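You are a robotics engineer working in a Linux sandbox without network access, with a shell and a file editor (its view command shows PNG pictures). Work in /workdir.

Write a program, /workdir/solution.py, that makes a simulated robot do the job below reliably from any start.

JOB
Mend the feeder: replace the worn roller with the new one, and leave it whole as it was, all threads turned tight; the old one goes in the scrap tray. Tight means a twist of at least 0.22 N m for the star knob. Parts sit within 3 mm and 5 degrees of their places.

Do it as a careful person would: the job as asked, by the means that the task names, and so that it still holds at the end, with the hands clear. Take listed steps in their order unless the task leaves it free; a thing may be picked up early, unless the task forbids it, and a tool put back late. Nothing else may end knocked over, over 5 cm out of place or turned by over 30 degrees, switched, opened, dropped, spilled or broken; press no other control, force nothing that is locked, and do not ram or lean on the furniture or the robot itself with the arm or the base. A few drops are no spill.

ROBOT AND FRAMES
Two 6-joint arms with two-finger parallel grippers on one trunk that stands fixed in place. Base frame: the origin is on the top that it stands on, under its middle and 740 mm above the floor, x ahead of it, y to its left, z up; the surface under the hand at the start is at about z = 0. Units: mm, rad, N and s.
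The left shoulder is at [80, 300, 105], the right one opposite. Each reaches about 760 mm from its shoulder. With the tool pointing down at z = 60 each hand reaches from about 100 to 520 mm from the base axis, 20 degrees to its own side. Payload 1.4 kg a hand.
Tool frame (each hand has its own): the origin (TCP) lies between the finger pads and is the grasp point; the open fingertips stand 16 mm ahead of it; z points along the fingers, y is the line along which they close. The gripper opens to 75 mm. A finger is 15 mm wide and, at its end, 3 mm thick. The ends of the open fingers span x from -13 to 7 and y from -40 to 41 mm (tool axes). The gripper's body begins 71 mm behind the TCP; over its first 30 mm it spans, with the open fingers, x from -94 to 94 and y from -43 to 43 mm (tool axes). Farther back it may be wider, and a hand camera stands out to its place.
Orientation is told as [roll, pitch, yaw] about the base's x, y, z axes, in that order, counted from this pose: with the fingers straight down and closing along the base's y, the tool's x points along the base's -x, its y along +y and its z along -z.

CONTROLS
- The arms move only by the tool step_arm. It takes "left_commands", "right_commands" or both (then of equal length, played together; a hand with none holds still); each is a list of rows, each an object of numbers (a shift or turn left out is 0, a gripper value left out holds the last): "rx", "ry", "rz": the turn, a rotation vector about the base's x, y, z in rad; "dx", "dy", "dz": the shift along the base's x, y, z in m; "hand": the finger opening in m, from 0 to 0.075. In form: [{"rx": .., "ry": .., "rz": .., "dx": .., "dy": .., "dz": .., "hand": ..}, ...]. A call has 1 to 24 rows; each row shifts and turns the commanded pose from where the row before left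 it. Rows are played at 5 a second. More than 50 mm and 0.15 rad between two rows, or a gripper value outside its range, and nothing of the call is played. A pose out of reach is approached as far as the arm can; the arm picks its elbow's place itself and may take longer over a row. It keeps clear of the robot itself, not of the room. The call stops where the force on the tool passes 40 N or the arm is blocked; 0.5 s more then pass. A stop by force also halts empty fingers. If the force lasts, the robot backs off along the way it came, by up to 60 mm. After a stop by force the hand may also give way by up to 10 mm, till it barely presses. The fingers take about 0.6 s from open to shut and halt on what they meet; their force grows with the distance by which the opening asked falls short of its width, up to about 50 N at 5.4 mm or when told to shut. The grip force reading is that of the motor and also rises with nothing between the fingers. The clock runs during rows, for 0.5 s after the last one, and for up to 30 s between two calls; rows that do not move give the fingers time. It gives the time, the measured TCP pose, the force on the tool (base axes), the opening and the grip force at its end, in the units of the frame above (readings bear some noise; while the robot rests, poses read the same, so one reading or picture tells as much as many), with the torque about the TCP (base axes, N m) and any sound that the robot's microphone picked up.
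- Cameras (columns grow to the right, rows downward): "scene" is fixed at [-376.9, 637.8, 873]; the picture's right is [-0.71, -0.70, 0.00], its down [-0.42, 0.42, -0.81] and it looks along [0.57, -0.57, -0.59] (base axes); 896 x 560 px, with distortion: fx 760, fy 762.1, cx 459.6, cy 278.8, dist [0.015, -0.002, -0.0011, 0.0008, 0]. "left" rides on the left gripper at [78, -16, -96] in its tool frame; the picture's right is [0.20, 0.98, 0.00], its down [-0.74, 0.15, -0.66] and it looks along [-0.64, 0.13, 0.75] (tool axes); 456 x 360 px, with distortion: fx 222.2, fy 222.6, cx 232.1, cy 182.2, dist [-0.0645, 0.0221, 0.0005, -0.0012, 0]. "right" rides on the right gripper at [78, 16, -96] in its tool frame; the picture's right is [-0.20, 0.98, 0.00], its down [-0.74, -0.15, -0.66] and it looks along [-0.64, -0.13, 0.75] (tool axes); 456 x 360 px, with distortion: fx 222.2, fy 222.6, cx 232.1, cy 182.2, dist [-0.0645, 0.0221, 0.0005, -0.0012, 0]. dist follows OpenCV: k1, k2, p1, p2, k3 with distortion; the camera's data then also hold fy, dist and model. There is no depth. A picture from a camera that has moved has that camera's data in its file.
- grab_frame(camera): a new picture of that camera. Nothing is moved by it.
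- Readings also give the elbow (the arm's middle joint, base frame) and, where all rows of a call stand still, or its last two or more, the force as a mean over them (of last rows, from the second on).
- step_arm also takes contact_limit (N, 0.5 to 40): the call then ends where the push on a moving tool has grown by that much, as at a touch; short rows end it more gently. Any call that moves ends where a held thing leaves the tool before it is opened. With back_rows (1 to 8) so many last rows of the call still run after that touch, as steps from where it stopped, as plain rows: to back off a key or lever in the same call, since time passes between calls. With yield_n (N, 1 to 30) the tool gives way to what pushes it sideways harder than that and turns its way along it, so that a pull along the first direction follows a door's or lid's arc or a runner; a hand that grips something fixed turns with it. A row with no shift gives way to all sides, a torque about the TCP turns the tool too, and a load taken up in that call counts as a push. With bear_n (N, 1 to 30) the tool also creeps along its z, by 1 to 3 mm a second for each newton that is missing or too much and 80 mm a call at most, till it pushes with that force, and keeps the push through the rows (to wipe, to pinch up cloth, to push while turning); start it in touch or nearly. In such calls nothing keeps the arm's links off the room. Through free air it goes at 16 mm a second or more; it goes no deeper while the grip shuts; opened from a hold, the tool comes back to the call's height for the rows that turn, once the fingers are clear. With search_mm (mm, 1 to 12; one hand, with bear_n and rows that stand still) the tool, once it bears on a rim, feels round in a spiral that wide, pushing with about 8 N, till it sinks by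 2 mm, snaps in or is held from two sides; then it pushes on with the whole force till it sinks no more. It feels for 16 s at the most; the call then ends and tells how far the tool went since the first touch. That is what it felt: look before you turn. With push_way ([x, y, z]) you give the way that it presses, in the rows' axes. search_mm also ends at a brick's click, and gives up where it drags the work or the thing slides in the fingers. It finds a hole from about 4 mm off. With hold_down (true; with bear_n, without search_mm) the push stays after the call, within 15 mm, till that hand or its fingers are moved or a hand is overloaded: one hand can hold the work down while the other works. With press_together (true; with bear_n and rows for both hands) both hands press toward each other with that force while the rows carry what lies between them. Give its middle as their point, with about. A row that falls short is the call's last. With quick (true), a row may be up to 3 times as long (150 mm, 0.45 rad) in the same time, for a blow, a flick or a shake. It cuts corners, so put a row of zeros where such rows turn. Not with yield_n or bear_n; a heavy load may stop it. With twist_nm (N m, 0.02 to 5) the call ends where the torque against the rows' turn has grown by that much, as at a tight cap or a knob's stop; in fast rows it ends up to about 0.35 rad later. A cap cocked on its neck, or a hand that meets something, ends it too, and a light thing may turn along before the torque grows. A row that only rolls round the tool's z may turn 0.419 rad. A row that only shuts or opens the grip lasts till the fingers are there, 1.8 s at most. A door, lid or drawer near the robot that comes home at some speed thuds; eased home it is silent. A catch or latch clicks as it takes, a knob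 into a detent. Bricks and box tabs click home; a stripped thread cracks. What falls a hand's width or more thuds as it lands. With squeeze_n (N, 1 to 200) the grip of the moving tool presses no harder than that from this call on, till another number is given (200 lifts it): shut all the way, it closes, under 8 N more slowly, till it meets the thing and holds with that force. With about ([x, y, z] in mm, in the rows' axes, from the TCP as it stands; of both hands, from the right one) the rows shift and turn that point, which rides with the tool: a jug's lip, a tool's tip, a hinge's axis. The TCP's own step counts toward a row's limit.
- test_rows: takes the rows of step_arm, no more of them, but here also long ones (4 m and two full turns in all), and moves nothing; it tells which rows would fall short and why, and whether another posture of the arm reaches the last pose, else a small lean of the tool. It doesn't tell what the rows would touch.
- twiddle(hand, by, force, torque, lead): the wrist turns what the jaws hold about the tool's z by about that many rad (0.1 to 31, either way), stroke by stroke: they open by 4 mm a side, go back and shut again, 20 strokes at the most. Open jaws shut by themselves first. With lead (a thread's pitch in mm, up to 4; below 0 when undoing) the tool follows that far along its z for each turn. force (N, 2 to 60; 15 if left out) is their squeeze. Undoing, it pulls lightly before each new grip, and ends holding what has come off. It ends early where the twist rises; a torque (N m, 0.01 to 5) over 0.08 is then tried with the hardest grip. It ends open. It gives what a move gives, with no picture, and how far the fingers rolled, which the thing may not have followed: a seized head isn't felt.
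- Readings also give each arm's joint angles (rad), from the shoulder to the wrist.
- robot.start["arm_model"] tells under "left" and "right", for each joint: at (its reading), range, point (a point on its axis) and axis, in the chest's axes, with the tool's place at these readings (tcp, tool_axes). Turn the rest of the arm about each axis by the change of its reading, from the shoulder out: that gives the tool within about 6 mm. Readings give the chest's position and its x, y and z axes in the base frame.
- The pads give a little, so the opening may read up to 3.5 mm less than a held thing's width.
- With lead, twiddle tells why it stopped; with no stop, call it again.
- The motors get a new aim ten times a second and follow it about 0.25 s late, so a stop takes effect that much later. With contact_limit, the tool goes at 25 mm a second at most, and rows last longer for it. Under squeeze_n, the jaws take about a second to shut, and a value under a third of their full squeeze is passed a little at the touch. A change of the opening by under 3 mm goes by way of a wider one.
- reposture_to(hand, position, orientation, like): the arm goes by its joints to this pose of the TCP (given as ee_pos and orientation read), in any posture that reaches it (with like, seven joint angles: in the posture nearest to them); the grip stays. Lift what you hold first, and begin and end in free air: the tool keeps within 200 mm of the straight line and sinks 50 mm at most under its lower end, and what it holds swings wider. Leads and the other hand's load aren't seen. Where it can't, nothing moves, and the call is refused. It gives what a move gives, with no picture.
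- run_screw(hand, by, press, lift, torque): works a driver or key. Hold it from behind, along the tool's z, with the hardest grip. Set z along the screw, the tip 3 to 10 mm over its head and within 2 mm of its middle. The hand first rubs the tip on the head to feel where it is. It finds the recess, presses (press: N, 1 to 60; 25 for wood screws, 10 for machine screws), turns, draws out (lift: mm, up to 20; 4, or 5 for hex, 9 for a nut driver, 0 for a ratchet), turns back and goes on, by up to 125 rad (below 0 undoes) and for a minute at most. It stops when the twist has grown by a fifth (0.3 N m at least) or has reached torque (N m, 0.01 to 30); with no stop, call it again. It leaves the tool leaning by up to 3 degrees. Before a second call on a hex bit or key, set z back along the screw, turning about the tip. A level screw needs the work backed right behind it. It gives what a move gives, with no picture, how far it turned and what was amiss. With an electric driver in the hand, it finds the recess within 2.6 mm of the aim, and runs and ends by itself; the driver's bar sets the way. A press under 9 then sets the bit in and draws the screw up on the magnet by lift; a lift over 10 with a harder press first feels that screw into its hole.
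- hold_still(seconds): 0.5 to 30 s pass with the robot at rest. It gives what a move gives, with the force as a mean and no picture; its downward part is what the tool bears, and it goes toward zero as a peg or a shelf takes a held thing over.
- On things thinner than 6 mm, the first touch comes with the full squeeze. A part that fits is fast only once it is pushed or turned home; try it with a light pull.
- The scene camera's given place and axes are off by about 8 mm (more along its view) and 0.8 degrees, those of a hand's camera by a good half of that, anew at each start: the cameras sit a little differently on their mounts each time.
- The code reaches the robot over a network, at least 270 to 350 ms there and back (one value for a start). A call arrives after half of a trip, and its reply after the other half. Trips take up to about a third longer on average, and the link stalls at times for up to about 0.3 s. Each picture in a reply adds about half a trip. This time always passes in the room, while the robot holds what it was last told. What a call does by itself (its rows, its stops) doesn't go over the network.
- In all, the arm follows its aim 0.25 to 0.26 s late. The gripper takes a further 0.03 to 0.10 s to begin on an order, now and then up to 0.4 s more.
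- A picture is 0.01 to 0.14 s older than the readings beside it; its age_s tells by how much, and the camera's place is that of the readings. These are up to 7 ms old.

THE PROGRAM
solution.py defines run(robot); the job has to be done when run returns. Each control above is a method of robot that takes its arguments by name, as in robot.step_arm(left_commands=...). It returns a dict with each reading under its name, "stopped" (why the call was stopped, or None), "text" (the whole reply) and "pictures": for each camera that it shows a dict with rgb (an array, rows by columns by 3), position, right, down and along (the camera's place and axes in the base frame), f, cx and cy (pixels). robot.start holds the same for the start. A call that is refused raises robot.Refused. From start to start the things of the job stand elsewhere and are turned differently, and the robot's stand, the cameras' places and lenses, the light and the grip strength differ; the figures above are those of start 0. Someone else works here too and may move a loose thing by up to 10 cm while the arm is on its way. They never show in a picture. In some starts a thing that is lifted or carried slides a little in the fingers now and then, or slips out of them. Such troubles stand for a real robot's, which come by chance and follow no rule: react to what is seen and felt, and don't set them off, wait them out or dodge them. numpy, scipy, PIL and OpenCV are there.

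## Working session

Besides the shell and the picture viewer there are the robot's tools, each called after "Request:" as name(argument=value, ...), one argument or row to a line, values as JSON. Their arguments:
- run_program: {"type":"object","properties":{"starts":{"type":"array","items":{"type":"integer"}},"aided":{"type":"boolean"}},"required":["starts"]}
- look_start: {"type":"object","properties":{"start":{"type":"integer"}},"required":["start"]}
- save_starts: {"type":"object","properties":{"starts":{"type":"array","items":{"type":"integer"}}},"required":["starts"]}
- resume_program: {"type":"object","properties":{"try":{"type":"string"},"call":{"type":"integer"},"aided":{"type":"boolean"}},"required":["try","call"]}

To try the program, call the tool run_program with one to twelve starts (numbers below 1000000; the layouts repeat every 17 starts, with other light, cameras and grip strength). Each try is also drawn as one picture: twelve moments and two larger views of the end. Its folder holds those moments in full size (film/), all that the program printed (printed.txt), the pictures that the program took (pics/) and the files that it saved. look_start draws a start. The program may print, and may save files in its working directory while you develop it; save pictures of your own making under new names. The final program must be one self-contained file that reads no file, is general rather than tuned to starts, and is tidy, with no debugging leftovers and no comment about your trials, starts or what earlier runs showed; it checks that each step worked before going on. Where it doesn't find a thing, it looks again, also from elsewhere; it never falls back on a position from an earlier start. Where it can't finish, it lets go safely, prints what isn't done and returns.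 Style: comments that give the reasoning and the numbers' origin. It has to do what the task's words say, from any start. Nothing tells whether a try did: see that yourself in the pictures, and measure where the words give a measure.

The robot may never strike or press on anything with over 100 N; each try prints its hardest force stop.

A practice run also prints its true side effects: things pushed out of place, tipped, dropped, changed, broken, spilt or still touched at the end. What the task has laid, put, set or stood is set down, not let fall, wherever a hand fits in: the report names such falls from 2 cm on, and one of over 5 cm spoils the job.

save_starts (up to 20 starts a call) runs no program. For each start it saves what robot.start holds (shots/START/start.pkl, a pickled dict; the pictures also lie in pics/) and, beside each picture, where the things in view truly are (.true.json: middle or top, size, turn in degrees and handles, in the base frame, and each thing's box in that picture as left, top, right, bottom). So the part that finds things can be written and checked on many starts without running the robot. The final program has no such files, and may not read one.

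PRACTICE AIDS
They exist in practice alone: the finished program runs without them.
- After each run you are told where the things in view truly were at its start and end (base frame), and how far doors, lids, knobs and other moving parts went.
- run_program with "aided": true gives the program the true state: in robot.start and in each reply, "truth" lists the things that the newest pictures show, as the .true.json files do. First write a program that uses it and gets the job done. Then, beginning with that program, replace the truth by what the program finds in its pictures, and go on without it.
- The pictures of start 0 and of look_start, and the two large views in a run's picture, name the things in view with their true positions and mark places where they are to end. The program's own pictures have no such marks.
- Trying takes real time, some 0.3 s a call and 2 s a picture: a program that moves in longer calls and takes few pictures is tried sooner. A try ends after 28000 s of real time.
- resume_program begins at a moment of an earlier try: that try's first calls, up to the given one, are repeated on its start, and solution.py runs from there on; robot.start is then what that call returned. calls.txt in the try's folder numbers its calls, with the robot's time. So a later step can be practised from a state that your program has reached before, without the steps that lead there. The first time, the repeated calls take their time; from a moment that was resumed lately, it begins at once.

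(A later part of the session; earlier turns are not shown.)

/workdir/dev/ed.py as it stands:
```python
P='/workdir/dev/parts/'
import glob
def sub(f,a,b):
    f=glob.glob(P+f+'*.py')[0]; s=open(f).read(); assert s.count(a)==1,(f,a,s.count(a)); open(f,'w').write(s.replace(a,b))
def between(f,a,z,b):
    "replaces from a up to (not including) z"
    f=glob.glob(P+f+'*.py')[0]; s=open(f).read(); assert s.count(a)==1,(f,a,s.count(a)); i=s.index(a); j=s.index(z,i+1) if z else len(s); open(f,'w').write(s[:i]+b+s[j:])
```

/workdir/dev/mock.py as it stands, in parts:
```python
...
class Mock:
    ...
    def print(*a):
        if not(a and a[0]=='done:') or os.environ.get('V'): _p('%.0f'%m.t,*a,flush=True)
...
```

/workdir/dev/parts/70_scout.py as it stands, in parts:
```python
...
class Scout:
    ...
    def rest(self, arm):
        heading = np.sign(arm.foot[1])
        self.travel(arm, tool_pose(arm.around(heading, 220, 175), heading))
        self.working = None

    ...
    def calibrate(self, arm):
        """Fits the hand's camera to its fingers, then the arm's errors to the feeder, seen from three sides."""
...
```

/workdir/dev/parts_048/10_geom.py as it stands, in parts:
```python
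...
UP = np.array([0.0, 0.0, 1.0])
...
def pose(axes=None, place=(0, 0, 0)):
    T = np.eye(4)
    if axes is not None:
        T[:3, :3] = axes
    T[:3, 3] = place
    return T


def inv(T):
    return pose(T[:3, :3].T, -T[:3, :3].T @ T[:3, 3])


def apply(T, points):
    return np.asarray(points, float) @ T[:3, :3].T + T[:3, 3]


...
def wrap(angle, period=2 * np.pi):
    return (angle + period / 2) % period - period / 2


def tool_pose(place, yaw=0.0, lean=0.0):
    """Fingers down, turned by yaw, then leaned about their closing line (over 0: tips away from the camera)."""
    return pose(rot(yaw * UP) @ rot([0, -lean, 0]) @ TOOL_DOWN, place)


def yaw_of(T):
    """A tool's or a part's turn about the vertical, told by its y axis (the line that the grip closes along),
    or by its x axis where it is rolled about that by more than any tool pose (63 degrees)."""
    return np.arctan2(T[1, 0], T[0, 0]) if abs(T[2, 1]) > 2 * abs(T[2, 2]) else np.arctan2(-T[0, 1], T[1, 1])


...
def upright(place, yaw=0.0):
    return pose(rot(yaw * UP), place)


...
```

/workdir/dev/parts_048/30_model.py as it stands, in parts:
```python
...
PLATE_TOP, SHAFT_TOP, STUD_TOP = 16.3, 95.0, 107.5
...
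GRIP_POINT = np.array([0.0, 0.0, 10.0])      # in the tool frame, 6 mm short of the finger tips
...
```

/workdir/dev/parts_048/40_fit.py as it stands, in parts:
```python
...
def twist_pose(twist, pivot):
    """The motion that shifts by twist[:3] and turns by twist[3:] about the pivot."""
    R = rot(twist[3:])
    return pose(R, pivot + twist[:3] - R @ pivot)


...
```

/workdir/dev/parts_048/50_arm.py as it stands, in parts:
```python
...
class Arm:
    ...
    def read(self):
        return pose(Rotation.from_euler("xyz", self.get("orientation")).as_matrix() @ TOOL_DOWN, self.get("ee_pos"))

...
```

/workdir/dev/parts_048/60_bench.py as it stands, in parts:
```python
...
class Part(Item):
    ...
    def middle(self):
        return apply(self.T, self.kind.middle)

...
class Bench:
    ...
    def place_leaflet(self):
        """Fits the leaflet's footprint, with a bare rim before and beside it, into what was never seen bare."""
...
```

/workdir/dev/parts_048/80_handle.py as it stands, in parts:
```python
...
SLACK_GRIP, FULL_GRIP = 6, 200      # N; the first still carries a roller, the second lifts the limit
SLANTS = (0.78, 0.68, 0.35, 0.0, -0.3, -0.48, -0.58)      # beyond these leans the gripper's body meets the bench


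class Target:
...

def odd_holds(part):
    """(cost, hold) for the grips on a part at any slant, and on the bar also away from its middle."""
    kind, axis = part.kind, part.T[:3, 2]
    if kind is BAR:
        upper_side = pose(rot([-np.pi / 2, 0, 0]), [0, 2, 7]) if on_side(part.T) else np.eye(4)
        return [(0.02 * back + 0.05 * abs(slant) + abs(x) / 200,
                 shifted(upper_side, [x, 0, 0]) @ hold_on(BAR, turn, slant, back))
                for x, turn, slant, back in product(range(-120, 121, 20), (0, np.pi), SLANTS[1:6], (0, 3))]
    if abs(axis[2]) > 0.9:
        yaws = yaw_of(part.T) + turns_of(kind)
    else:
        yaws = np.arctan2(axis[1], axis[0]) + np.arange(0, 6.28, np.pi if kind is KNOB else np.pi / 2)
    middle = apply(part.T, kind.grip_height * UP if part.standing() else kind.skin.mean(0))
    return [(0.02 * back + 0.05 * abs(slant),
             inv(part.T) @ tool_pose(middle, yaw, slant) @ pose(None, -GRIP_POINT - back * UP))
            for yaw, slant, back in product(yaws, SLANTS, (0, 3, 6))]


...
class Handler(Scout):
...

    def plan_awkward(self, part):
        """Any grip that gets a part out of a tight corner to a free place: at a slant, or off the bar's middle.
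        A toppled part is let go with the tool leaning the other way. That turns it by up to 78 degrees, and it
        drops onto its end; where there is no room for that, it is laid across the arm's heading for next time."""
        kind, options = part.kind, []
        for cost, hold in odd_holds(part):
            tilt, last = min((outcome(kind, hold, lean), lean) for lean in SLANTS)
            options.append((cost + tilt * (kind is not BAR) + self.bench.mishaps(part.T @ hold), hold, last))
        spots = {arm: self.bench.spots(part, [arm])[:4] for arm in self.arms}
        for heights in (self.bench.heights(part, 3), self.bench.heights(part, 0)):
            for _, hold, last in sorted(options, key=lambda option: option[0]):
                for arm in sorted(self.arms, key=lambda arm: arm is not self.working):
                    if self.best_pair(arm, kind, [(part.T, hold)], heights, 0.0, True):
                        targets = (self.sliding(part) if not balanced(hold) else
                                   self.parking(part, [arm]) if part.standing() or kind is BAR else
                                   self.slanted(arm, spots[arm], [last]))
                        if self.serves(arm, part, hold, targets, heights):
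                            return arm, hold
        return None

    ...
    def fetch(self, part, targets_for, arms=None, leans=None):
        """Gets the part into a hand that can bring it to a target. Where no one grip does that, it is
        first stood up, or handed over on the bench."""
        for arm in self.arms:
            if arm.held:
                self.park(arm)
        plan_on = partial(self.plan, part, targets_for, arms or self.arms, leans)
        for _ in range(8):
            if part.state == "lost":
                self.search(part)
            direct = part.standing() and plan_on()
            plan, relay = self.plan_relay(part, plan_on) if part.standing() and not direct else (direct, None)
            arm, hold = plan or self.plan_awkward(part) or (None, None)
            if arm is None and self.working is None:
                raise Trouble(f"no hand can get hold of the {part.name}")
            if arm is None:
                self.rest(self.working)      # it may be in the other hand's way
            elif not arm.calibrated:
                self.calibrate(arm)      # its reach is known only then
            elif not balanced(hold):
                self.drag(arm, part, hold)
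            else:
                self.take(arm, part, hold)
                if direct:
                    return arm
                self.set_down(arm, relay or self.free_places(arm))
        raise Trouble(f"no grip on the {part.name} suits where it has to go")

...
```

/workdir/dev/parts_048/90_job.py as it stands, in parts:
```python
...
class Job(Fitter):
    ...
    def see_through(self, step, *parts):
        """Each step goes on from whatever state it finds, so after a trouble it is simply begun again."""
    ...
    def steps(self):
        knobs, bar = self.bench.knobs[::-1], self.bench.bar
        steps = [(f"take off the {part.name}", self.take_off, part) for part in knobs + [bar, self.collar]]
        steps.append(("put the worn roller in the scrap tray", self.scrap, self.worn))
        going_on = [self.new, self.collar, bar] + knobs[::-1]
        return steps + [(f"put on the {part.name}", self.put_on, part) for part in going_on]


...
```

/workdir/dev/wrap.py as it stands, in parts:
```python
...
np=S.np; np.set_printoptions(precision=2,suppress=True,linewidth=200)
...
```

```bash
cd /workdir; cat dev/t_relay.py; sed -n 1,200p dev/mock.py
```

```text
# usage: t_relay.py layout step(bar|new|collar|knob) n seed : part teleported to random standing poses, then put on
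import sys,os
src=open('/workdir/dev/mock.py').read().split("if __name__")[0]; exec(src)
lay,what,n,seed=int(sys.argv[1]),sys.argv[2],int(sys.argv[3]),int(sys.argv[4])
m=Mock(lay,seed); job=Job(m); job.see_through(job.survey); steps=job.steps()
k={'worn':4,'new':5,'collar':6,'bar':7,'knob':8}[what]
for s in steps[:k]: job.see_through(*s[1:])
part=steps[k][2]; o={p.name:p for p in m.objs}[{'worn':'worn','new':'new','collar':'collar1','bar':'bar','knob':'knob0'}[what]]
job.rest(job.working)
D=m.F@inv(job.bench.frame.T)
rng=np.random.default_rng(seed*1000+lay)
for i in range(n):
    while True:
        T=upright([rng.uniform(60,440),rng.uniform(-560,560),0],rng.uniform(-np.pi,np.pi)); P=apply(T,o.kind.skin); l=apply(inv(m.F),P)
        if np.linalg.norm(T[:2,3]-m.F[:2,3])>480: continue
        if ((l[:,0]>-62)&(abs(l[:,1])<155)).any() or l[:,0].max()>40: continue
        if any(np.linalg.norm((P[:,None]-apply(p.T,p.kind.skin)[::3])[...,:2],axis=2).min()<15 for p in m.objs if p is not o and p.on is None): continue
        if np.abs(apply(inv(m.objs[-1].T),P)[:,:2]).max(1).min()<70: continue
        if np.linalg.norm(P[:,None,:2]-[[60,300],[60,-300],[0,0]],axis=2).min()>75 and min(np.linalg.norm(T[:2,3]-[60,y]) for y in(-300,300))>130: break
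    if os.environ.get('ONLY') and i!=int(os.environ['ONLY']): continue
    sys.stdout.flush()
    if os.fork()==0:
        o.T=T; o.on=None; part.T=inv(D)@T; part.state='loose'; t0,c0,k0=m.t,time.time(),getattr(m,'tests',0); takes=[0]; f=Handler.take
        def take(s,*a):
            takes[0]+=1
            if takes[0]>6: raise KeyboardInterrupt
            return f(s,*a)
        Handler.take=take
        if os.environ.get('V'): exec(open('/workdir/dev/spy.py').read())
        try: job.see_through(*steps[k][1:]); r='ok'
        except Trouble as e: r='GAVE UP'
        except KeyboardInterrupt: r='LOOP'
        if what=='bar' and r=='ok' and o.T[:3,0]@(m.F@BAR_SEATS[0])[:3,0]<0: r='turned'
        print('R',lay,what,i,T[:2,3].round(),round(np.degrees(yaw_of(T))),r,'takes',takes[0],'tests',getattr(m,'tests',0)-k0,'sim %.0f cpu %.0f'%(m.t-t0,time.time()-c0),flush=True); os._exit(0)
    os.wait()
# usage: mock.py layout seed [troubles: m(ove) s(lide) d(rop)] [pitch deg]
import os
os.environ['OMP_NUM_THREADS']=os.environ['OPENBLAS_NUM_THREADS']='1'
exec(open('/workdir/dev/lib.py').read())
cv2.setNumThreads(1)
COL=dict(bench=0,green=-.35,blue=-.5,red=-.4,black=-1.4,alu=.2,steel=-.3,white=.3,worn=-.5,brass=-.3)
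def rgb_of(m):
    a,b=np.array(MATERIALS[m][2:4])+[0.2,-0.26]; g=4.95+COL[m]-(a+b)/3
    return np.exp([g+a,g,g+b])-8
def mockfingers(T,w,mir):
    it=[Item('hand',[block([-85,-60,-95],[10,60,-66],'black')],T)]
    for s in (-1,1): it.append(Item('hand',MF[(s,mir)],T@pose(None,[0,s*w/2,0])))
    return it
MF={}
for mir in (0,1):
  for s in (-1,1):
    L=FINGER_LINES[-s if mir else s]*[1,-1 if mir else 1,1]
    MF[(s,mir)]=[Solid([L[1],L[2],L[3],L[4],[6,0,-12.5],[-32,s*1.2,-12.5]],'black'),Solid([L[0],L[1],[6,0,-12.5],[-32,s*1.2,-12.5],L[5],[6,s*2,-60],[-59,s*20,-50]],'black')]
class Obj(Item):
    def __init__(s,name,kind,T): super().__init__(name,kind.solids,T); s.kind=kind; s.turns=None; s.on=None
class MArm: pass
def novel(lay):
    r=np.random.default_rng(lay); f=np.array([r.choice([270,320,370,420],p=[.15,.3,.4,.15]),r.choice(np.arange(-300,351,50))]); side=r.choice([1,-1],p=[.75,.25])
    if f[0]==270: f[1]=300*np.sign(f[1]+1)
    def ok(p,rad): return (abs(p[0]-f[0])>55+rad or abs(p[1]-f[1])>150+rad) and 120<p[0]<f[0]+50 and 135+rad*.5<min(np.hypot(p[0]-60,p[1]-y) for y in(-300,300))<400 and np.hypot(*p)>120+rad
    while True:
        n=f+r.uniform(-330,330,2); t=f+r.uniform(-340,340,2)
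        if ok(n,35) and ok(t,85) and np.linalg.norm(n-t)>150 and np.linalg.norm(n-f)<340 and np.linalg.norm(t-f)<350 and side*(n[1]-t[1])>0: break
    lf=dict(centre=[f[0]+r.uniform(186,300),f[1]+r.uniform(-75,75)],yaw=-90+r.uniform(-19,19))
    print('LAYOUT',f,n.round(),t.round(),np.round(lf['centre']),round(lf['yaw']))
    return f,n,t,lf,0
class Mock:
    class Refused(Exception): pass
    def __init__(s,lay,seed,tr='',pitch=None):
        s.rng=rng=np.random.default_rng(seed*100+lay); s.st=st=pickle.load(open(f'/workdir/shots/{lay%17}/start.pkl','rb')); s.t=0; s.calls=0; s.pics=0; s.tr=tr; s.said=set(); s.mock_time=0
        f,n,t,lf,fy=(*LAY[lay],None,0) if lay<17 else novel(lay); s.F=F=upright([*f,0],fy); s.frame=Item('frame',FRAME,F)
        s.objs=[Obj('worn' if i==1 else 'roller',WORN if i==1 else ROLLER,F@q) for i,q in enumerate(ROLLER_SEATS)]+[Obj('collar%d'%i,COLLAR,F@q) for i,q in enumerate(COLLAR_SEATS)]+[Obj('bar',BAR,F@BAR_SEATS[0])]+[Obj('knob%d'%i,KNOB,F@q@upright([0,0,0],rng.uniform(0,1))) for i,q in enumerate(KNOB_SEATS)]
        for o in s.objs:
            o.on=o.T[:2,3].copy()
            if o.kind is KNOB: o.turns=-0.04
        s.objs+=[Obj('new',ROLLER,upright([*n,0])),Obj('tray',TRAY,upright([*t,0],rng.uniform(0,6)))]
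        d=rng.uniform(72,170); d=-96.5; lt=[t for t in (thing(json.load(open(f'/workdir/shots/{lay%17}/pics/000_{c}.true.json'))['things'],'leaflet') for c in('scene','left','right')) if t][0]
        lt=lf or lt
        s.leaf=Item('leaflet',[Solid([[x,y,z] for y in(-210,210) for x,z in((d,0),(d+135,265),(d+190,0))],'white')],upright([*lt['centre'][:2],0],np.radians(lt['yaw']+90)))
        s.feet=Item('feet',[rod(45,0,90,'black',(60,y),sides=12) for y in(-300,300)]+[rod(45,0,45,'steel',(0,0),sides=12)],np.eye(4))
        s.arms={}
        class L: reading=st
        for h in('left','right'):
            a=MArm(); m=Arm(L,h); a.m=m; a.h=h
            e=rng.normal(size=len(m.SPREAD))*np.array([.003,.03,.03,.05,2,2,1,.01,.01]+[.6]*3+[.003]*3+[.004]*3+[0]*6)
            if pitch is not None: e[1]=np.radians(pitch)
            m.errors=e; a.cmd=m.read(); a.q=m.joints(); a.qf=a.q.copy(); a.read=m.read(); a.true=m.as_true(a.read,a.q); a.w=a.wc=75.; a.held=None; a.force=np.zeros(3); a.mz=0
            a.mount=twist_pose(np.r_[rng.normal(size=3)*2.5,rng.normal(size=3)*.003],m.mount[:3,3])@m.mount; s.arms[h]=a
        g=View(st['pictures']['scene']).given; s.scene=twist_pose(np.r_[rng.normal(size=3)*5,rng.normal(size=3)*.008],g[:3,3])@g
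        s.rays={c:unit(View(p).rays(cells(View(p),1)[0])).astype(np.float32) for c,p in st['pictures'].items()}
        s.start=s.reading(); s.start['arm_model']=st['arm_model']; s.start['chest position']=st['chest position']; s.start['pictures']={c:s.picture(c) for c in s.rays}
        s.move_left=2*tr.count('m'); s.drop_at=int(os.environ.get('DROP',rng.integers(1,11 if tr.count('d')<2 else 5))) if 'd' in tr else -1; s.lifts=0
    def say(s,*a):
        k=' '.join(map(str,a[:3]))
        if k not in s.said: s.said.add(k); print('   MOCK t=%.0f'%s.t,*a)
    def picture(s,c):
        t0=time.time(); p=dict(s.st['pictures'][c]); items=[s.frame,s.leaf,s.feet]+s.objs
        if c=='scene': T=s.scene
        else:
            a=s.arms[c]; T=a.true@a.mount; g=a.read@a.m.mount; p.update(position=g[:3,3],right=g[:3,0],down=g[:3,1],along=g[:3,2])
        for a in s.arms.values(): items=items+mockfingers(a.true,a.w,a.h=='right')
        v=View(p); v.T=T; H,W=v.height,v.width; rays=(s.rays[c]@T[:3,:3].T.astype(np.float32)).reshape(H,W,3); o=T[:3,3]
        depth=np.where(rays[...,2]<-.05,-o[2]/np.minimum(rays[...,2],-.05),1e5); im=np.where((depth<2500)[...,None],rgb_of('bench'),rgb_of('steel')).astype(np.float32)
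        for it in items:
            lo=apply(inv(it.T),o); M=inv(T)@it.T
            for so in it.solids:
                L=apply(M,so.points)
                if L[:,2].max()<5: continue
                if L[:,2].min()<5: x0,y0,x1,y1=0,0,W,H
                else:
                    px=L[:,:2]/L[:,2:]*v.K[0,0]+v.K[:2,2]; m=3+0.09*np.abs(px-v.K[:2,2]).max()*(c!='scene')+(c=='scene')*3; x0,y0=np.clip(px.min(0)-m,0,[W,H]).astype(int); x1,y1=np.clip(px.max(0)+m+1,0,[W,H]).astype(int)
                if x1<=x0 or y1<=y0: continue
                d=so.hit(lo,rays[y0:y1,x0:x1].reshape(-1,3)@it.T[:3,:3]).reshape(y1-y0,x1-x0); m=d<depth[y0:y1,x0:x1]
                depth[y0:y1,x0:x1][m]=d[m]; im[y0:y1,x0:x1][m]=rgb_of(so.material)
        im=cv2.GaussianBlur(im,(0,0),0.7); im+=s.rng.standard_normal(im.shape,dtype=np.float32)*1.5; p['rgb']=np.clip(im,0,255).astype(np.uint8); s.pics+=1; s.mock_time+=time.time()-t0
        return p
    def grab_frame(s,camera): s.t+=0.55; s.calls+=1; return dict(stopped=None,text='',pictures={camera:s.picture(camera)})
    def reading(s,stopped=None,text=''):
        r=dict(t=round(s.t,1),stopped=stopped,text=text)
        for h,a in s.arms.items():
            q=np.zeros(7); q[a.m.chain.used]=a.q
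            r.update({h+'_ee_pos':a.read[:3,3].round(1),h+'_orientation':Rotation.from_matrix(a.read[:3,:3]@TOOL_DOWN).as_euler('xyz').round(3),h+'_width':round(a.w,1),h+'_finger_force':min(50,9*max(a.w-a.wc,0)),h+'_joint angles':q.round(3),h+'_contact_force':a.force,h+'_ft_torque':[0,0,a.mz+0.07+s.rng.normal()*.03]})
        return r
    def support(s,o,T):
        "lowest allowed underside height for o at T, and its axis if guided"
        if tilt_of(T)<0.2 and o.kind is not TRAY:
            pins=STUDS if o.kind is KNOB else (0,) if o.kind is BAR else SHAFTS
            for y in pins:
                c=apply(s.F,[0,y,0])[:2]; e=np.linalg.norm(T[:2,3]-c)+(115*abs(wrap(yaw_of(T)-yaw_of(s.F)-np.pi/2,np.pi)) if o.kind is BAR else 0)
                if e<12 or o.on is not None and np.allclose(o.on,c):
                    top=108 if o.kind in(KNOB,BAR) else 95.5
                    if (o.on is not None or e<1.5 and tilt_of(T)<.05):
                        z=105 if o.kind is KNOB else 83 if o.kind is BAR else max([22]+[p.T[2,3]+p.kind.size[2]-.4*(p.kind is not COLLAR) for p in s.objs if p is not o and p.kind in(ROLLER,WORN,COLLAR) and p.on is not None and np.allclose(p.on,c) and p.T[2,3]<T[2,3]+8])
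                        return z,c,top
                    return top,None,top
        tr=s.objs[-1]; z=4 if np.abs(apply(inv(tr.T),T[:3,3])[:2]).max()<65 else 0
        l=apply(inv(s.F),apply(T,o.kind.middle))
        if abs(l[0])<50 and abs(l[1])<145: z=16.3
        return z+T[2,3]-apply(T,o.kind.skin)[:,2].min(),None,0
    def selfhit(s,a,T,q):
        P=apply(T,a.m.skin(a.w)); J=a.m.chain.forward(q)[1]
        def seg(u,v): d=v-u; t=np.clip((P-u)@d/(d@d),0,1); return np.linalg.norm(P-u-t[:,None]*d,axis=1).min()
        return seg(J[1],J[2])<48 or min(seg(np.array([60,y,0.]),np.array([60,y,105.])) for y in(-300,300))<66 or seg(np.zeros(3),105*UP)<62
    def test_rows(s,left_commands=None,right_commands=None):
        a=s.arms['left' if left_commands else 'right']; T=a.cmd; s.t+=.35; s.calls+=1; s.tests=getattr(s,'tests',0)+1; rows=left_commands or right_commands
        for r in rows: T=pose(rot([r[x] for x in('rx','ry','rz')])@T[:3,:3],T[:3,3]+[1000*r[x] for x in('dx','dy','dz')])
        q=a.m.chain.solve(T)
        return dict(stopped=None,text='left hand would fall short: row %d (row)'%len(rows) if a.m.chain.room(q)<0 or s.selfhit(a,T,q) else 'every row is in reach')
    def settle(s,a):
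        m=a.m; q=m.chain.solve(a.cmd,a.q); s.why=''
        if m.chain.room(q)<0: return False
        if a.cmd is not a.read and s.selfhit(a,a.cmd,q): s.why=" would meet the robot's body"; return False
        a.qf=np.clip(a.qf,q-m.PLAY*1.1,q+m.PLAY*1.1); free=m.chain.forward(a.qf)[0]; T=m.as_true(free,a.qf); T0=T.copy(); o=a.held; a.mz=0
        if o is not None:
            P=T@a.rel
            if o.turns is not None:
                d=wrap(yaw_of(P)-yaw_of(o.T)); nt=o.turns+d/2/np.pi; back=0
                if nt<0 and d<=2e-3: a.mz=-nt*360*0.022
                o.turns=nt; a.on_turn=d; o.T=upright([*o.on,97+1.25*max(nt,0)+0.4*(nt>1)],yaw_of(P)); T=shifted(T,o.T[:3,3]-P[:3,3])
                if nt>6.03: o.turns=None; o.free_yaw=0
                if a.mz>0.9: s.say('overtight',o.name,a.mz)
            else:
                z,c,top=s.support(o,P)
                if P[2,3]<z: T=shifted(T,(z-P[2,3])*UP)
                zz=max(z,P[2,3])
                if c is not None and zz<top: o.on=c; T=shifted(T,np.r_[c-P[:2,3],0]*max(0,1-0.5/max(np.linalg.norm(c-P[:2,3]),1e-6)))
                else: o.on=None
                d=wrap(yaw_of(T@a.rel)-yaw_of(o.T)); o.T=T@a.rel
                if o.kind is KNOB and o.on is not None and zz<=105.05 and d<0:
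                    o.free_yaw=getattr(o,'free_yaw',0)+d
                    if o.free_yaw<-.4: o.turns=6.0; o.free_yaw=0
        low=apply(T,np.vstack([MF[(k,a.h=='right')][0].points+[0,k*a.w/2,0] for k in(-1,1)]))[:,2].min()
        if low<0: T=shifted(T,-low*UP); s.say('tips','on','bench',round(low,1))
        if o is not None and o.turns is None: o.T=T@a.rel
        a.true=T; a.force=(T-T0)[:3,3]*.8; a.read=shifted(free,(T-T0)[:3,3]); a.q=m.chain.solve(a.read,a.qf)
        if a.q is None: a.q=a.qf
        return True
    def collide(s,a):
        pts=[('hand',apply(a.true,a.m.skin(a.w)))]
        if a.held is not None and a.held.on is None: pts.append((a.held.name,apply(a.held.T,a.held.kind.skin)))
        if pts[0][1][:,2].min()<-3: s.say('COLLISION','hand','bench',pts[0][1][:,2].min().round(1))
        for nm,P in pts:
            lo,hi=P.min(0),P.max(0)
            for it in [s.frame,s.leaf,s.feet]+s.objs:
                if it is a.held: continue
                L=None
                for so in it.solids:
                    c=apply(it.T,so.middle)
                    if np.linalg.norm(np.maximum(np.maximum(lo-c,c-hi),0))>so.radius: continue
                    if L is None: L=apply(inv(it.T),P)
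                    n=L[np.linalg.norm(L-so.middle,axis=1)<so.radius]
                    if len(n) and (pen:=-(n@so.planes[:,:3].T+so.planes[:,3]).max(1).min())>2.2: s.say('COLLISION',nm,it.name,round(pen,1),a.true[:3,3])
    def fingers(s,a):
        if a.held is not None and a.wc>a.w+1:
            o=a.held; a.held=None; s.release(o)
        if a.held is None:
            if a.wc<a.w:
                for o in s.objs:
                    L=apply(inv(a.true)@o.T,o.kind.skin); c=apply(inv(a.true)@o.T,o.kind.middle)
                    if o.kind is BAR and abs(x:=apply(inv(o.T)@a.true,GRIP_POINT)[0])<130: c=apply(inv(a.true)@o.T,[x,0,7])
                    if abs(c[0])<14 and abs(c[1])<12 and -12<c[2]<28 and np.ptp(L[:,1])>a.wc:
                        w=np.ptp(L[:,1]); 
                        if o.kind is KNOB and tilt_of(o.T)<.2:
                            d=wrap(yaw_of(a.true)-yaw_of(o.T),np.pi/3)
                            if abs(d)<.2:
                                o.T=o.T@upright([0,0,0],d); w=32.6
                                if o.turns is not None: o.turns+=d/2/np.pi
                        if o.kind is BAR: o.T=o.T@upright([0,0,0],wrap(yaw_of(a.true)-yaw_of(o.T),np.pi)); w=32
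                        if np.hypot(c[0],c[1])>3.5 and tilt_of(o.T)<.2 and tilt_of(a.true@pose(TOOL_DOWN))<.1: s.say('grip off',o.name,c)
                        a.held=o; a.rel=shifted(inv(a.true)@o.T,[0,-c[1],0]); a.w=w-.4; a.z0=a.true[2,3]; a.counted=False; return
            a.w=max(a.wc,0)
    def release(s,o,drop=False):
        if o.turns is not None: return
        T=o.T; t=tilt_of(T)
        if o.on is None:
            rests=o.kind.rests+([r@twist_pose(np.r_[0,0,0,np.pi,0,0],o.kind.middle) for r in o.kind.rests[:1]] if o.kind is not KNOB else [])
            r=min(rests,key=lambda r:abs(tilt_of(r)-t)); c=apply(T,o.kind.middle); low=apply(T,o.kind.skin)[:,2].min()
            yaw=yaw_of(T) if tilt_of(r)<.1 else np.arctan2(T[1,2],T[0,2])+np.pi/2
            if drop:
                r=o.kind.rests[s.rng.integers(len(o.kind.rests))]; yaw+=s.rng.normal()*(.2 if o.kind is BAR else 2)
                for k in range(999):
                    c2=c+np.r_[s.rng.normal(size=2)*(30+k),0]; P=apply(upright(c2*[1,1,0],yaw)@r,o.kind.skin); l=apply(inv(s.F),P)
                    free=all(np.linalg.norm((P-p.T[:3,3])[:,:2],axis=1).min()>p.kind.size[0]*.7+5 for p in s.objs if p is not o and p.on is None) and np.linalg.norm(P[:,None,:2]-[[60,300],[60,-300],[0,0]],axis=2).min()>70
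                    if not((l[:,0]>-55)&(abs(l[:,1])<150)).any() and l[:,0].max()<40 and free: break
                    if o.kind is not BAR and abs(l[:,0].mean())<42 and abs(l[:,1].mean())<105 and all(np.linalg.norm(l[:,:2].mean(0)-[0,y])>rr+o.kind.size[0]*.6 for y,rr in((-115,11),(115,11),(-60,25),(0,25),(60,25))): break
                c=c2
            elif low>8: s.say('FALL',o.name,low)
            if o.kind is not KNOB and tilt_of(r)>3: r=o.kind.rests[0]
            T=upright(c*[1,1,0],yaw)@r
        else: T=upright(T[:3,3],yaw_of(T))
        o.T=shifted(T,(s.support(o,T)[0]-T[2,3])*UP)
    def trouble(s,a):
        o=a.held
        if o is not None and o.turns is None and (o.on is None or o.kind is not KNOB) and a.true[2,3]>a.z0+12:
            if not a.counted: a.counted=True; s.lifts+=1
```

```bash
cd /workdir; cat dev/parts/90_job.py; cat dev/head.txt
```

```text
# ---------------------------------------------------------------- the job

class Job(Fitter):

    def __init__(self, robot):
        super().__init__(robot)
        self.new, self.tray = Part("new roller", ROLLER, stops=ROLLER_STOPS), Part("scrap tray", TRAY)
        self.worn = self.collar = None

    def survey(self):
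        """Finds the feeder, its worn roller, the new one, the tray, and the bare bench between them."""
        bench = self.bench
        if bench.frame is None:
            self.find_feeder()
        arm = min(self.arms, key=lambda arm: arm.distance(bench.frame.T[:3, 3]))
        arm.doubt_feeder(bench.frame.T, 0.06)
        views = self.calibrate(arm)
        shaft = self.worn_shaft(views)
        # From afar the feeder's place can be 40 mm off; by now the arm has measured that error.
        motion = arm.shed_error()
        bench.set_feeder(motion @ bench.frame.T)
        self.collar, self.new.seat = bench.collars[shaft], bench.rollers[shaft].seat
        self.worn = bench.parts[shaft] = Part("worn roller", WORN, self.new.seat, ROLLER_STOPS)
        bench.parts += [self.new, self.tray]
        for view in views:
            view.T = motion @ view.T
            for item in view.robot:
                item.T = motion @ item.T
        views += [self.scene(), self.trued(self.first_views["scene"])]
        for view in views:
            bench.note(view, close=False)
        for part in (self.new, self.tray):
            if part.state == "lost":
                self.search(part, views)

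    def worn_shaft(self, views):
        """The sound rollers are blue; the worn one is not."""
        blue = [[] for _ in SHAFTS]
        for view in views:
            pixels, _ = cells(view, 2)
            _, seen, pairs = cast(view, self.bench.things() + view.robot, pixels)
            for values, roller in zip(blue, self.bench.rollers):
                on_roller = seen == pairs.index((roller, roller.solids[0]))
                values += list(suits(sample(view.colour, pixels[on_roller]), "blue"))
        shares = np.array([np.mean(values) if len(values) > 20 else np.nan for values in blue])
        if (shares < 0.3).sum() != 1:
            raise Trouble("the worn roller cannot be told from the others")
        return int(np.nanargmin(shares))

    def holder(self):
        return next((arm for arm in self.arms if arm.held), None)

    def take_off(self, part):
        """Off the feeder and onto a free place of the bench. What falls on the way is picked up again."""
        for _ in range(8):
            if part.state == "lost":
                self.search(part)
            elif part.state == "held":
                self.park(self.holder())
            elif part.state == "seated" and part.kind is KNOB:
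                self.unscrew(part)
            elif part.state == "seated" or part.fallen:
                self.fetch(part, lambda arm: self.parking(part, [arm]))
            else:
                return
        raise Trouble(f"the {part.name} does not stay where it is put")

    def in_tray(self, _arm=None):
        """Places on the tray's floor that leave room for the fingers, the middle first."""
        return [Target(apply(self.tray.T, [x, y, TRAY_FLOOR])) for x, y in [(0, 0), *product((18, -18), repeat=2)]]

    def scrapped(self):
        return (self.worn.state == self.tray.state == "loose"
                and np.abs(apply(inv(self.tray.T), self.worn.middle())[:2]).max() < 50)

    def scrap(self, part):
        """A roller that has dropped into the tray is taken up again and set down, if the fingers fit in."""
        if "lost" in (self.tray.state, part.state):      # what falls may shove the tray aside
            self.search(self.tray)
        if part.state == "lost":
            self.search(part)
        if self.scrapped() and not (part.fallen and self.plan_awkward(part)):
            return
        arm = self.fetch(part, self.in_tray)
        for _ in range(4):
            _, T = self.carry(arm, self.in_tray())
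            was = self.tray.T
            if self.track(arm, self.tray):
                self.put(arm, shifted(T, (self.tray.T - was)[:3, 3] * [1, 1, 0]))
                break
        if not self.scrapped():
            raise Trouble("the worn roller is not seen in the tray")

    def put_on(self, part):
        if part.state == "lost":
            self.search(part)
        if part.kind is KNOB:
            self.screw_on(part)
        elif not part.home():
            self.insert(self.fetch(part, lambda arm: [seat_of(part)]))

    def let_loose(self):
        """After a trouble: notes what has left the fingers, and opens those that are shut on something fixed."""
        for arm in self.arms:
            try:
                if arm.held:
                    self.check_grip(arm)
            except Trouble as trouble:
                print(trouble)
            if not arm.held and arm.width() < 70 and (arm.width() < 5 or arm.get("finger_force") > 5):
                arm.press(arm.true())
                arm.grip(max(arm.width() + 18, CLEAR))

    def see_through(self, step, *parts):
        """Each step goes on from whatever state it finds, so after a trouble it is simply begun again."""
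        for tries_left in range(5, -1, -1):
            try:
                if self.bench.once_bare.any():      # each step's pictures show more of the bench around the leaflet
                    self.bench.place_leaflet()
                return step(*parts)
            except (Trouble, ArithmeticError, ValueError, cv2.error) as trouble:      # a fit may lack data
                print(trouble)
                self.let_loose()
                if not tries_left:
                    raise Trouble(trouble) from None

    def withdraw(self):
        """Sets down what is still held and takes the hands away."""
        if self.holder():
            self.see_through(lambda: self.holder() and self.park(self.holder()))
        if self.working:
            self.see_through(self.rest, self.working)

    def steps(self):
        knobs, bar = self.bench.knobs[::-1], self.bench.bar
        steps = [(f"take off the {part.name}", self.take_off, part) for part in knobs + [bar, self.collar]]
        steps.append(("put the worn roller in the scrap tray", self.scrap, self.worn))
        going_on = [self.new, self.collar, bar] + knobs[::-1]
        return steps + [(f"put on the {part.name}", self.put_on, part) for part in going_on]


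def run(robot):
    job, left = Job(robot), [("mend the feeder", None, None)]
    try:
        job.see_through(job.survey)
        left = job.steps()
        while left:
            job.see_through(*left[0][1:])
            print("done:", left.pop(0)[0])
    except Trouble as trouble:
        print(f"giving up, as {trouble}; not done:", ", ".join(text for text, _, _ in left))
    try:
        job.withdraw()
    except Trouble as trouble:
        print("the hands are not clear:", trouble)
"""Mends the feeder: takes off the knobs, the bar and the worn roller's collar, scraps the worn roller, and
builds it all up again with the new one. Lengths are in mm, angles in rad, poses are 4x4 matrices.

The arms read degrees wrong, so every close picture is fitted to the feeder's known outline and corrects
them. Every step checks its result and can be begun again from the state that it finds."""
```

```bash
cd /workdir; cat > /tmp/t_awk.py <<'EOF'
import sys,os
src=open('/workdir/dev/mock.py').read().split("if __name__")[0]; exec(src)
lay,what,n=int(sys.argv[1]),sys.argv[2],int(sys.argv[3])
m=Mock(lay,1); job=Job(m); job.see_through(job.survey); steps=job.steps()
for a in job.arms:
    if not a.calibrated: job.calibrate(a)
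job.rest(job.working)
b=job.bench; b.place_leaflet()
for k in b.knobs+[b.bar]: k.state='lost'
part=job.collar if what=='collar' else b.knobs[0]
rng=np.random.default_rng(lay)
old=odd_holds
def more(offs):
    def f(part):
        out=[]
        for c,h in old(part):
            tool=part.T@h; p=apply(tool,GRIP_POINT)
            for o in offs: out.append((c+abs(o),inv(part.T)@twist_pose(np.r_[0,0,0,0,0,o],p)@tool))
        return out
    return f
res=[]
for i in range(n):
    while True:
        l=np.array([rng.uniform(-42,42),rng.uniform(-105,105),PLATE_TOP])
        if all(np.linalg.norm(l[:2]-[0,y])>rr+part.kind.size[0]*.55 for y,rr in((-115,11),(115,11),(-60,24),(0,24),(60,24))): break
    r=rng.integers(len(part.kind.rests))
    part.T=b.frame.T@upright(l,rng.uniform(0,6.28))@part.kind.rests[r]; part.state='loose'; part.fallen=True
    row=[]
    for offs in ([0],[0,-.3,.3],[0,-.26,.26,-.52,.52,.78]):
        odd_holds=more(offs); t=time.time(); p=job.plan_awkward(part); row.append(p is not None)
        if p: break
    print(what,l.round(),r,round(np.degrees(wrap(yaw_of(part.T)-yaw_of(b.frame.T)))),row,'%.1f'%(time.time()-t),flush=True)
EOF
(timeout 100 python3 /tmp/t_awk.py 3 collar 20 > /tmp/a1.txt 2>&1 &); timeout 100 python3 /tmp/t_awk.py 8 knob 20 > /tmp/a2.txt 2>&1; sleep 3; cat /tmp/a1.txt /tmp/a2.txt
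```

```text
collar [20. 96. 16.] 1 -127 [False, False, False] 0.3
collar [-42.  99.  16.] 0 107 [True] 0.2
collar [ 23. -99.  16.] 0 135 [False, False, False] 1.8
collar [-34.  34.  16.] 1 -25 [False, False, False] 0.3
collar [28. 33. 16.] 0 -65 [False, False, False] 2.1
collar [ 32. -84.  16.] 1 -54 [False, False, True] 0.5
collar [-28.  98.  16.] 1 -142 [False, False, False] 0.4
collar [40. 60. 16.] 1 -76 [False, True] 0.2
collar [-37. -27.  16.] 0 70 [True] 0.6
collar [39. 44. 16.] 0 77 [True] 0.4
collar [-38.  38.  16.] 1 -148 [True] 0.1
collar [35. 13. 16.] 0 -92 [True] 0.3
collar [38. 72. 16.] 1 -67 [True] 0.1
collar [ 42. -75.  16.] 1 -167 [False, False, True] 0.5
collar [ 32. -94.  16.] 1 63 [False, True] 0.3
knob [ 31. -94.  16.] 0 -101 [False, False, True] 0.7
knob [ 41. -80.  16.] 3 135 [False, False, True] 0.2
knob [-37. -27.  16.] 1 -4 [True] 0.2
knob [41. 29. 16.] 1 -147 [False, False, False] 0.6
knob [-40. -88.  16.] 1 -173 [True] 0.2
knob [ 38. -25.  16.] 1 114 [False, False, False] 0.6
knob [-37. -93.  16.] 3 -58 [True] 0.1
knob [ 34. -92.  16.] 0 -78 [True] 0.1
knob [ 42. -33.  16.] 3 52 [False, False, True] 0.2
knob [41. 81. 16.] 2 -37 [False, False, False] 0.2
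knob [ 38. 100.  16.] 1 88 [False, False, False] 0.6
knob [-37.  92.  16.] 1 46 [True] 0.1
knob [-41.  41.  16.] 2 104 [False, False, False] 0.3
knob [-29. -97.  16.] 1 -157 [False, False, False] 0.7
knob [-34. -98.  16.] 2 126 [False, True] 0.2
knob [-38. -94.  16.] 2 25 [False, False, False] 0.3
knob [ -32. -100.   16.] 0 157 [False, True] 0.3
knob [-41. 100.  16.] 1 -56 [True] 0.1
knob [  31. -104.   16.] 1 11 [False, True] 0.4
knob [ -38. -103.   16.] 2 80 [False, True] 0.1
```

```bash
cd /workdir; cat > /tmp/e2.py <<'EOF'
exec(open('/workdir/dev/ed.py').read())
sub('80','''def odd_holds(part):
    """(cost, hold) for the grips on a part at any slant, and on the bar also away from its middle."""
''','''def odd_holds(part, skews):
    """(cost, hold) for the grips on a part at any slant, and on the bar also away from its middle. Skewed off
    the part's faces, the fingers either hold it by its edges or swivel it into line for the next try."""
''')
sub('80','''    return [(0.02 * back + 0.05 * abs(slant),
             inv(part.T) @ tool_pose(middle, yaw, slant) @ pose(None, -GRIP_POINT - back * UP))
            for yaw, slant, back in product(yaws, SLANTS, (0, 3, 6))]
''','''    return [(0.02 * back + 0.05 * abs(slant) + 2 * abs(skew),
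             inv(part.T) @ tool_pose(middle, yaw + skew, slant) @ pose(None, -GRIP_POINT - back * UP))
            for yaw, skew, slant, back in product(yaws, skews, SLANTS, (0, 3, 6))]
''')
sub('80','''    def plan_awkward(self, part):''','''    def plan_awkward(self, part, skews=(0.0,)):''')
sub('80','''for cost, hold in odd_holds(part):''','''for cost, hold in odd_holds(part, skews):''')
sub('80','''arm, hold = plan or self.plan_awkward(part) or (None, None)''','''arm, hold = plan or self.plan_awkward(part) or self.plan_awkward(part, SKEWS) or (None, None)''')
sub('80','''gripper's body meets the bench
''','''gripper's body meets the bench
SKEWS = np.radians([15, -15, 30, -30, 45])      # the yaws between those of a toppled part's square grips
''')
EOF
python3 /tmp/e2.py; awk 'length>120 {print FILENAME": "FNR}' dev/parts/*.py; cat dev/dev.sh; cat dev/wrap.py
```

```text
#!/bin/bash
# dev.sh [RESUME] [STOP] [FAULT]: makes solution.py the tracing wrapper
printf 'RESUME, STOP, FAULT = %s, %s, %s\nexec(open("/workdir/dev/wrap.py").read())\n' "${1:-None}" "${2:-None}" "${3:-None}" > /workdir/solution.py
# development wrapper: runs the parts with tracing and logs.  solution.py:  RESUME=None; exec(open('/workdir/dev/wrap.py').read())
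import sys,types,glob,time,pickle,builtins,traceback,os
S=types.ModuleType('sol'); sys.modules['sol']=S; G=S.__dict__
for _f in sorted(glob.glob('/workdir/dev/parts/*.py')): exec(compile(open(_f).read(),_f,'exec'),G)
G['time']=time; exec(open('/workdir/dev/spy.py').read(),G)
np=S.np; np.set_printoptions(precision=2,suppress=True,linewidth=200)
KINDS={n:v for n,v in G.items() if isinstance(v,S.Kind)}
SHARED={**KINDS,**{n+'.solids':k.solids for n,k in KINDS.items()},'FRAME':S.FRAME}
class Rec:
    def __init__(s,robot): s.r=robot; s.Refused=robot.Refused; s.start=robot.start; s.n=0; s.t=robot.start.get('t',0); s.log=open('log.pkl','wb'); s.truth=robot.start.get('truth'); s.fault=None
    def put(s,**e): pickle.dump(dict(e,n=s.n,t=s.t),s.log); s.log.flush()
    def __getattr__(s,name):
        def f(**k):
            if name=='step_arm' and s.fault: 
                r=s.fault(k)
                if r: return r
            r=getattr(s.r,name)(**k); s.n+=1; s.t=r.get('t',s.t); s.truth=r.get('truth',s.truth)
            s.put(what='call',name=name,args=k,reply={a:b for a,b in r.items() if a!='pictures' or name=='grab_frame'})
            if r.get('stopped'): G['print']('   STOP',r['stopped'])
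            snd=[l for l in r.get('text','').split('\n') if 'sound' in l.lower() or 'heard' in l.lower()]
            if snd: G['print']('   SOUND',snd)
            return r
        return f
def kname(k): return next(n for n,v in KINDS.items() if v is k)
def run(robot):
    rec=Rec(robot); out=open('trace.txt','w')
    def pr(*a):
        line=f'{rec.t:.0f} #{rec.n} '+' '.join(map(str,a)); out.write(line+'\n'); out.flush()
        if not str(a[0]).startswith(' '): builtins.print(line)
    G['print']=pr; SHARED['robot']=rec
    rec.put(what='start',start=robot.start)
    _look=S.Scout.look
    def look(self,arm,rough=False):
        before=arm.true(); v=_look(self,arm,rough); sh,tu=S.gap(before,arm.true())
        rec.put(what='look',side=arm.side,T=v.T,fixed=v.fixed,tool=arm.true(),mount=arm.mount,width=arm.width(),errors=arm.errors,frame=self.bench.frame.T,held=arm.held and arm.held.name,in_hand=arm.in_hand,
                parts=[(p.name,kname(p.kind),p.state,p.T) for p in self.bench.parts])
        pr('     look',arm.side,'fixed' if v.fixed else 'NOT FIXED','%.2f/%d'%G.get('last_fit',(0,0)),'moved',sh.round(1),np.degrees(tu).round(1),
           *(['held %.2f'%G.get('held_fit',-1),S.twist_of(arm.in_hand@S.inv(arm.taken_as),S.GRIP_POINT)*[1,1,1,57,57,57]] if arm.held else []))
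        return v
    S.Scout.look=look
    _align=S.align
    def align(*a,**k):
        f=_align(*a,**k)
        if k.get('camera'): G['last_fit']=(f.share,f.count)
        if a[1] and a[1][0].name=='held' and len(a[5])==5: G['held_fit']=f.share
        return f
    G['align']=align
    ids={id(v):n for n,v in SHARED.items()}
    class Pk(pickle.Pickler):
        def persistent_id(s,o): return ids.get(id(o))
    class Un(pickle.Unpickler):
        def persistent_load(s,n): return SHARED[n]
    _see=S.Job.see_through; NOW={}
    if FAULT:
        rng=np.random.default_rng(int(abs(robot.start['left_ee_pos'][0]*1000+robot.start['right_ee_pos'][1]*77))+FAULT.get('seed',0))
        todo=FAULT.get('at') or {int(k):(rng.uniform(12,60) if rng.random()<FAULT.get('low',0.6) else rng.uniform(60,220)) for k in rng.choice(FAULT.get('of',range(10)),FAULT.get('drops',0),replace=False)}
        pr('  FAULTS',todo)
        def fault(k):
            job=NOW.get('job'); arm=job and job.holder()
            if not arm or NOW['k'] not in todo or arm.side+'_commands' not in k: return None
            rows=k[arm.side+'_commands']
            for j,row in enumerate(rows):
                todo[NOW['k']]-=1000*np.linalg.norm([row['dx'],row['dy'],row['dz']])
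                if todo[NOW['k']]<0:
                    del todo[NOW['k']]; w=arm.width(); rec.fault=None
                    r=rec.step_arm(**{**k,arm.side+'_commands':rows[:j+1]})
                    rec.step_arm(**{arm.side+'_commands':[{'hand':min(w+14,75)/1000}]})
                    pr('INJECTED drop of',arm.held.name,'at',r[arm.side+'_ee_pos'])
                    rec.step_arm(**{arm.side+'_commands':[{}]*2})
                    r=rec.step_arm(**{arm.side+'_commands':[{'hand':0.0}]}); rec.fault=fault
                    return dict(r,stopped='the held thing left the tool')
        rec.fault=fault
        if FAULT.get('jam'):
            _push=S.Handler.push_to; left=[1]
            def push(self,arm,T,z,beyond):
                if arm.held.kind is S.ROLLER and z<30 and left:
                    left.pop(); turn=(arm.chain.rates(arm.joints())@np.array([0,0,0,-1,-1,0])*FAULT['jam'])[3:]
                    T=S.twist_pose(np.r_[0,0,0,turn],T[:3,3]+40*S.UP)@T; pr('INJECTED tilt',np.degrees(turn))
                return _push(self,arm,T,z,beyond)
            S.Handler.push_to=push
    def see(self,step,*parts):
        if step.__name__ in('take_off','scrap','put_on'):
            if id(self.first_views) not in ids: pickle.dump(self.first_views,open('first.pkl','wb')); ids[id(self.first_views)]='first'
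            k=[s[1:] for s in _steps(self)].index((step,*parts)); NOW.update(job=self,k=k); Pk(open(f'state_{rec.n}.pkl','wb')).dump((k,self.__dict__)); pr('  STATE',k,'call',rec.n)
        return _see(self,step,*parts)
    _steps=S.Job.steps; S.Job.see_through=see
    if RESUME:
        SHARED['first']=pickle.load(open(os.path.dirname(RESUME)+'/first.pkl','rb'))
        k,d=Un(open(RESUME,'rb')).load()
        if 'left_ee_pos' in robot.start and robot.start['t']>d['link'].reading['t']+2:
            d['link'].reading=robot.start
            for a in d['arms']: a.aim=a.read(); a.command=a.read()
        for n,v in S.Bench([a.foot for a in d['arms']]).__dict__.items(): d['bench'].__dict__.setdefault(n,v)
        if FAULT and FAULT.get('lost'):
            nm,at,yaw=FAULT['lost']; p=next(p for p in d['bench'].parts if p.name==nm); p.state,p.fallen,p.T='lost',True,S.upright(at,yaw)
        S.Job.__init__=lambda self,robot: self.__dict__.update(d); S.Job.survey=lambda self:None; S.Job.steps=lambda self:_steps(self)[k:STOP]
    t=time.time()
    try: S.run(rec)
    except Exception: pr(traceback.format_exc())
    pr('END real %.0f cpu %.0f'%(time.time()-t,time.process_time()))
```

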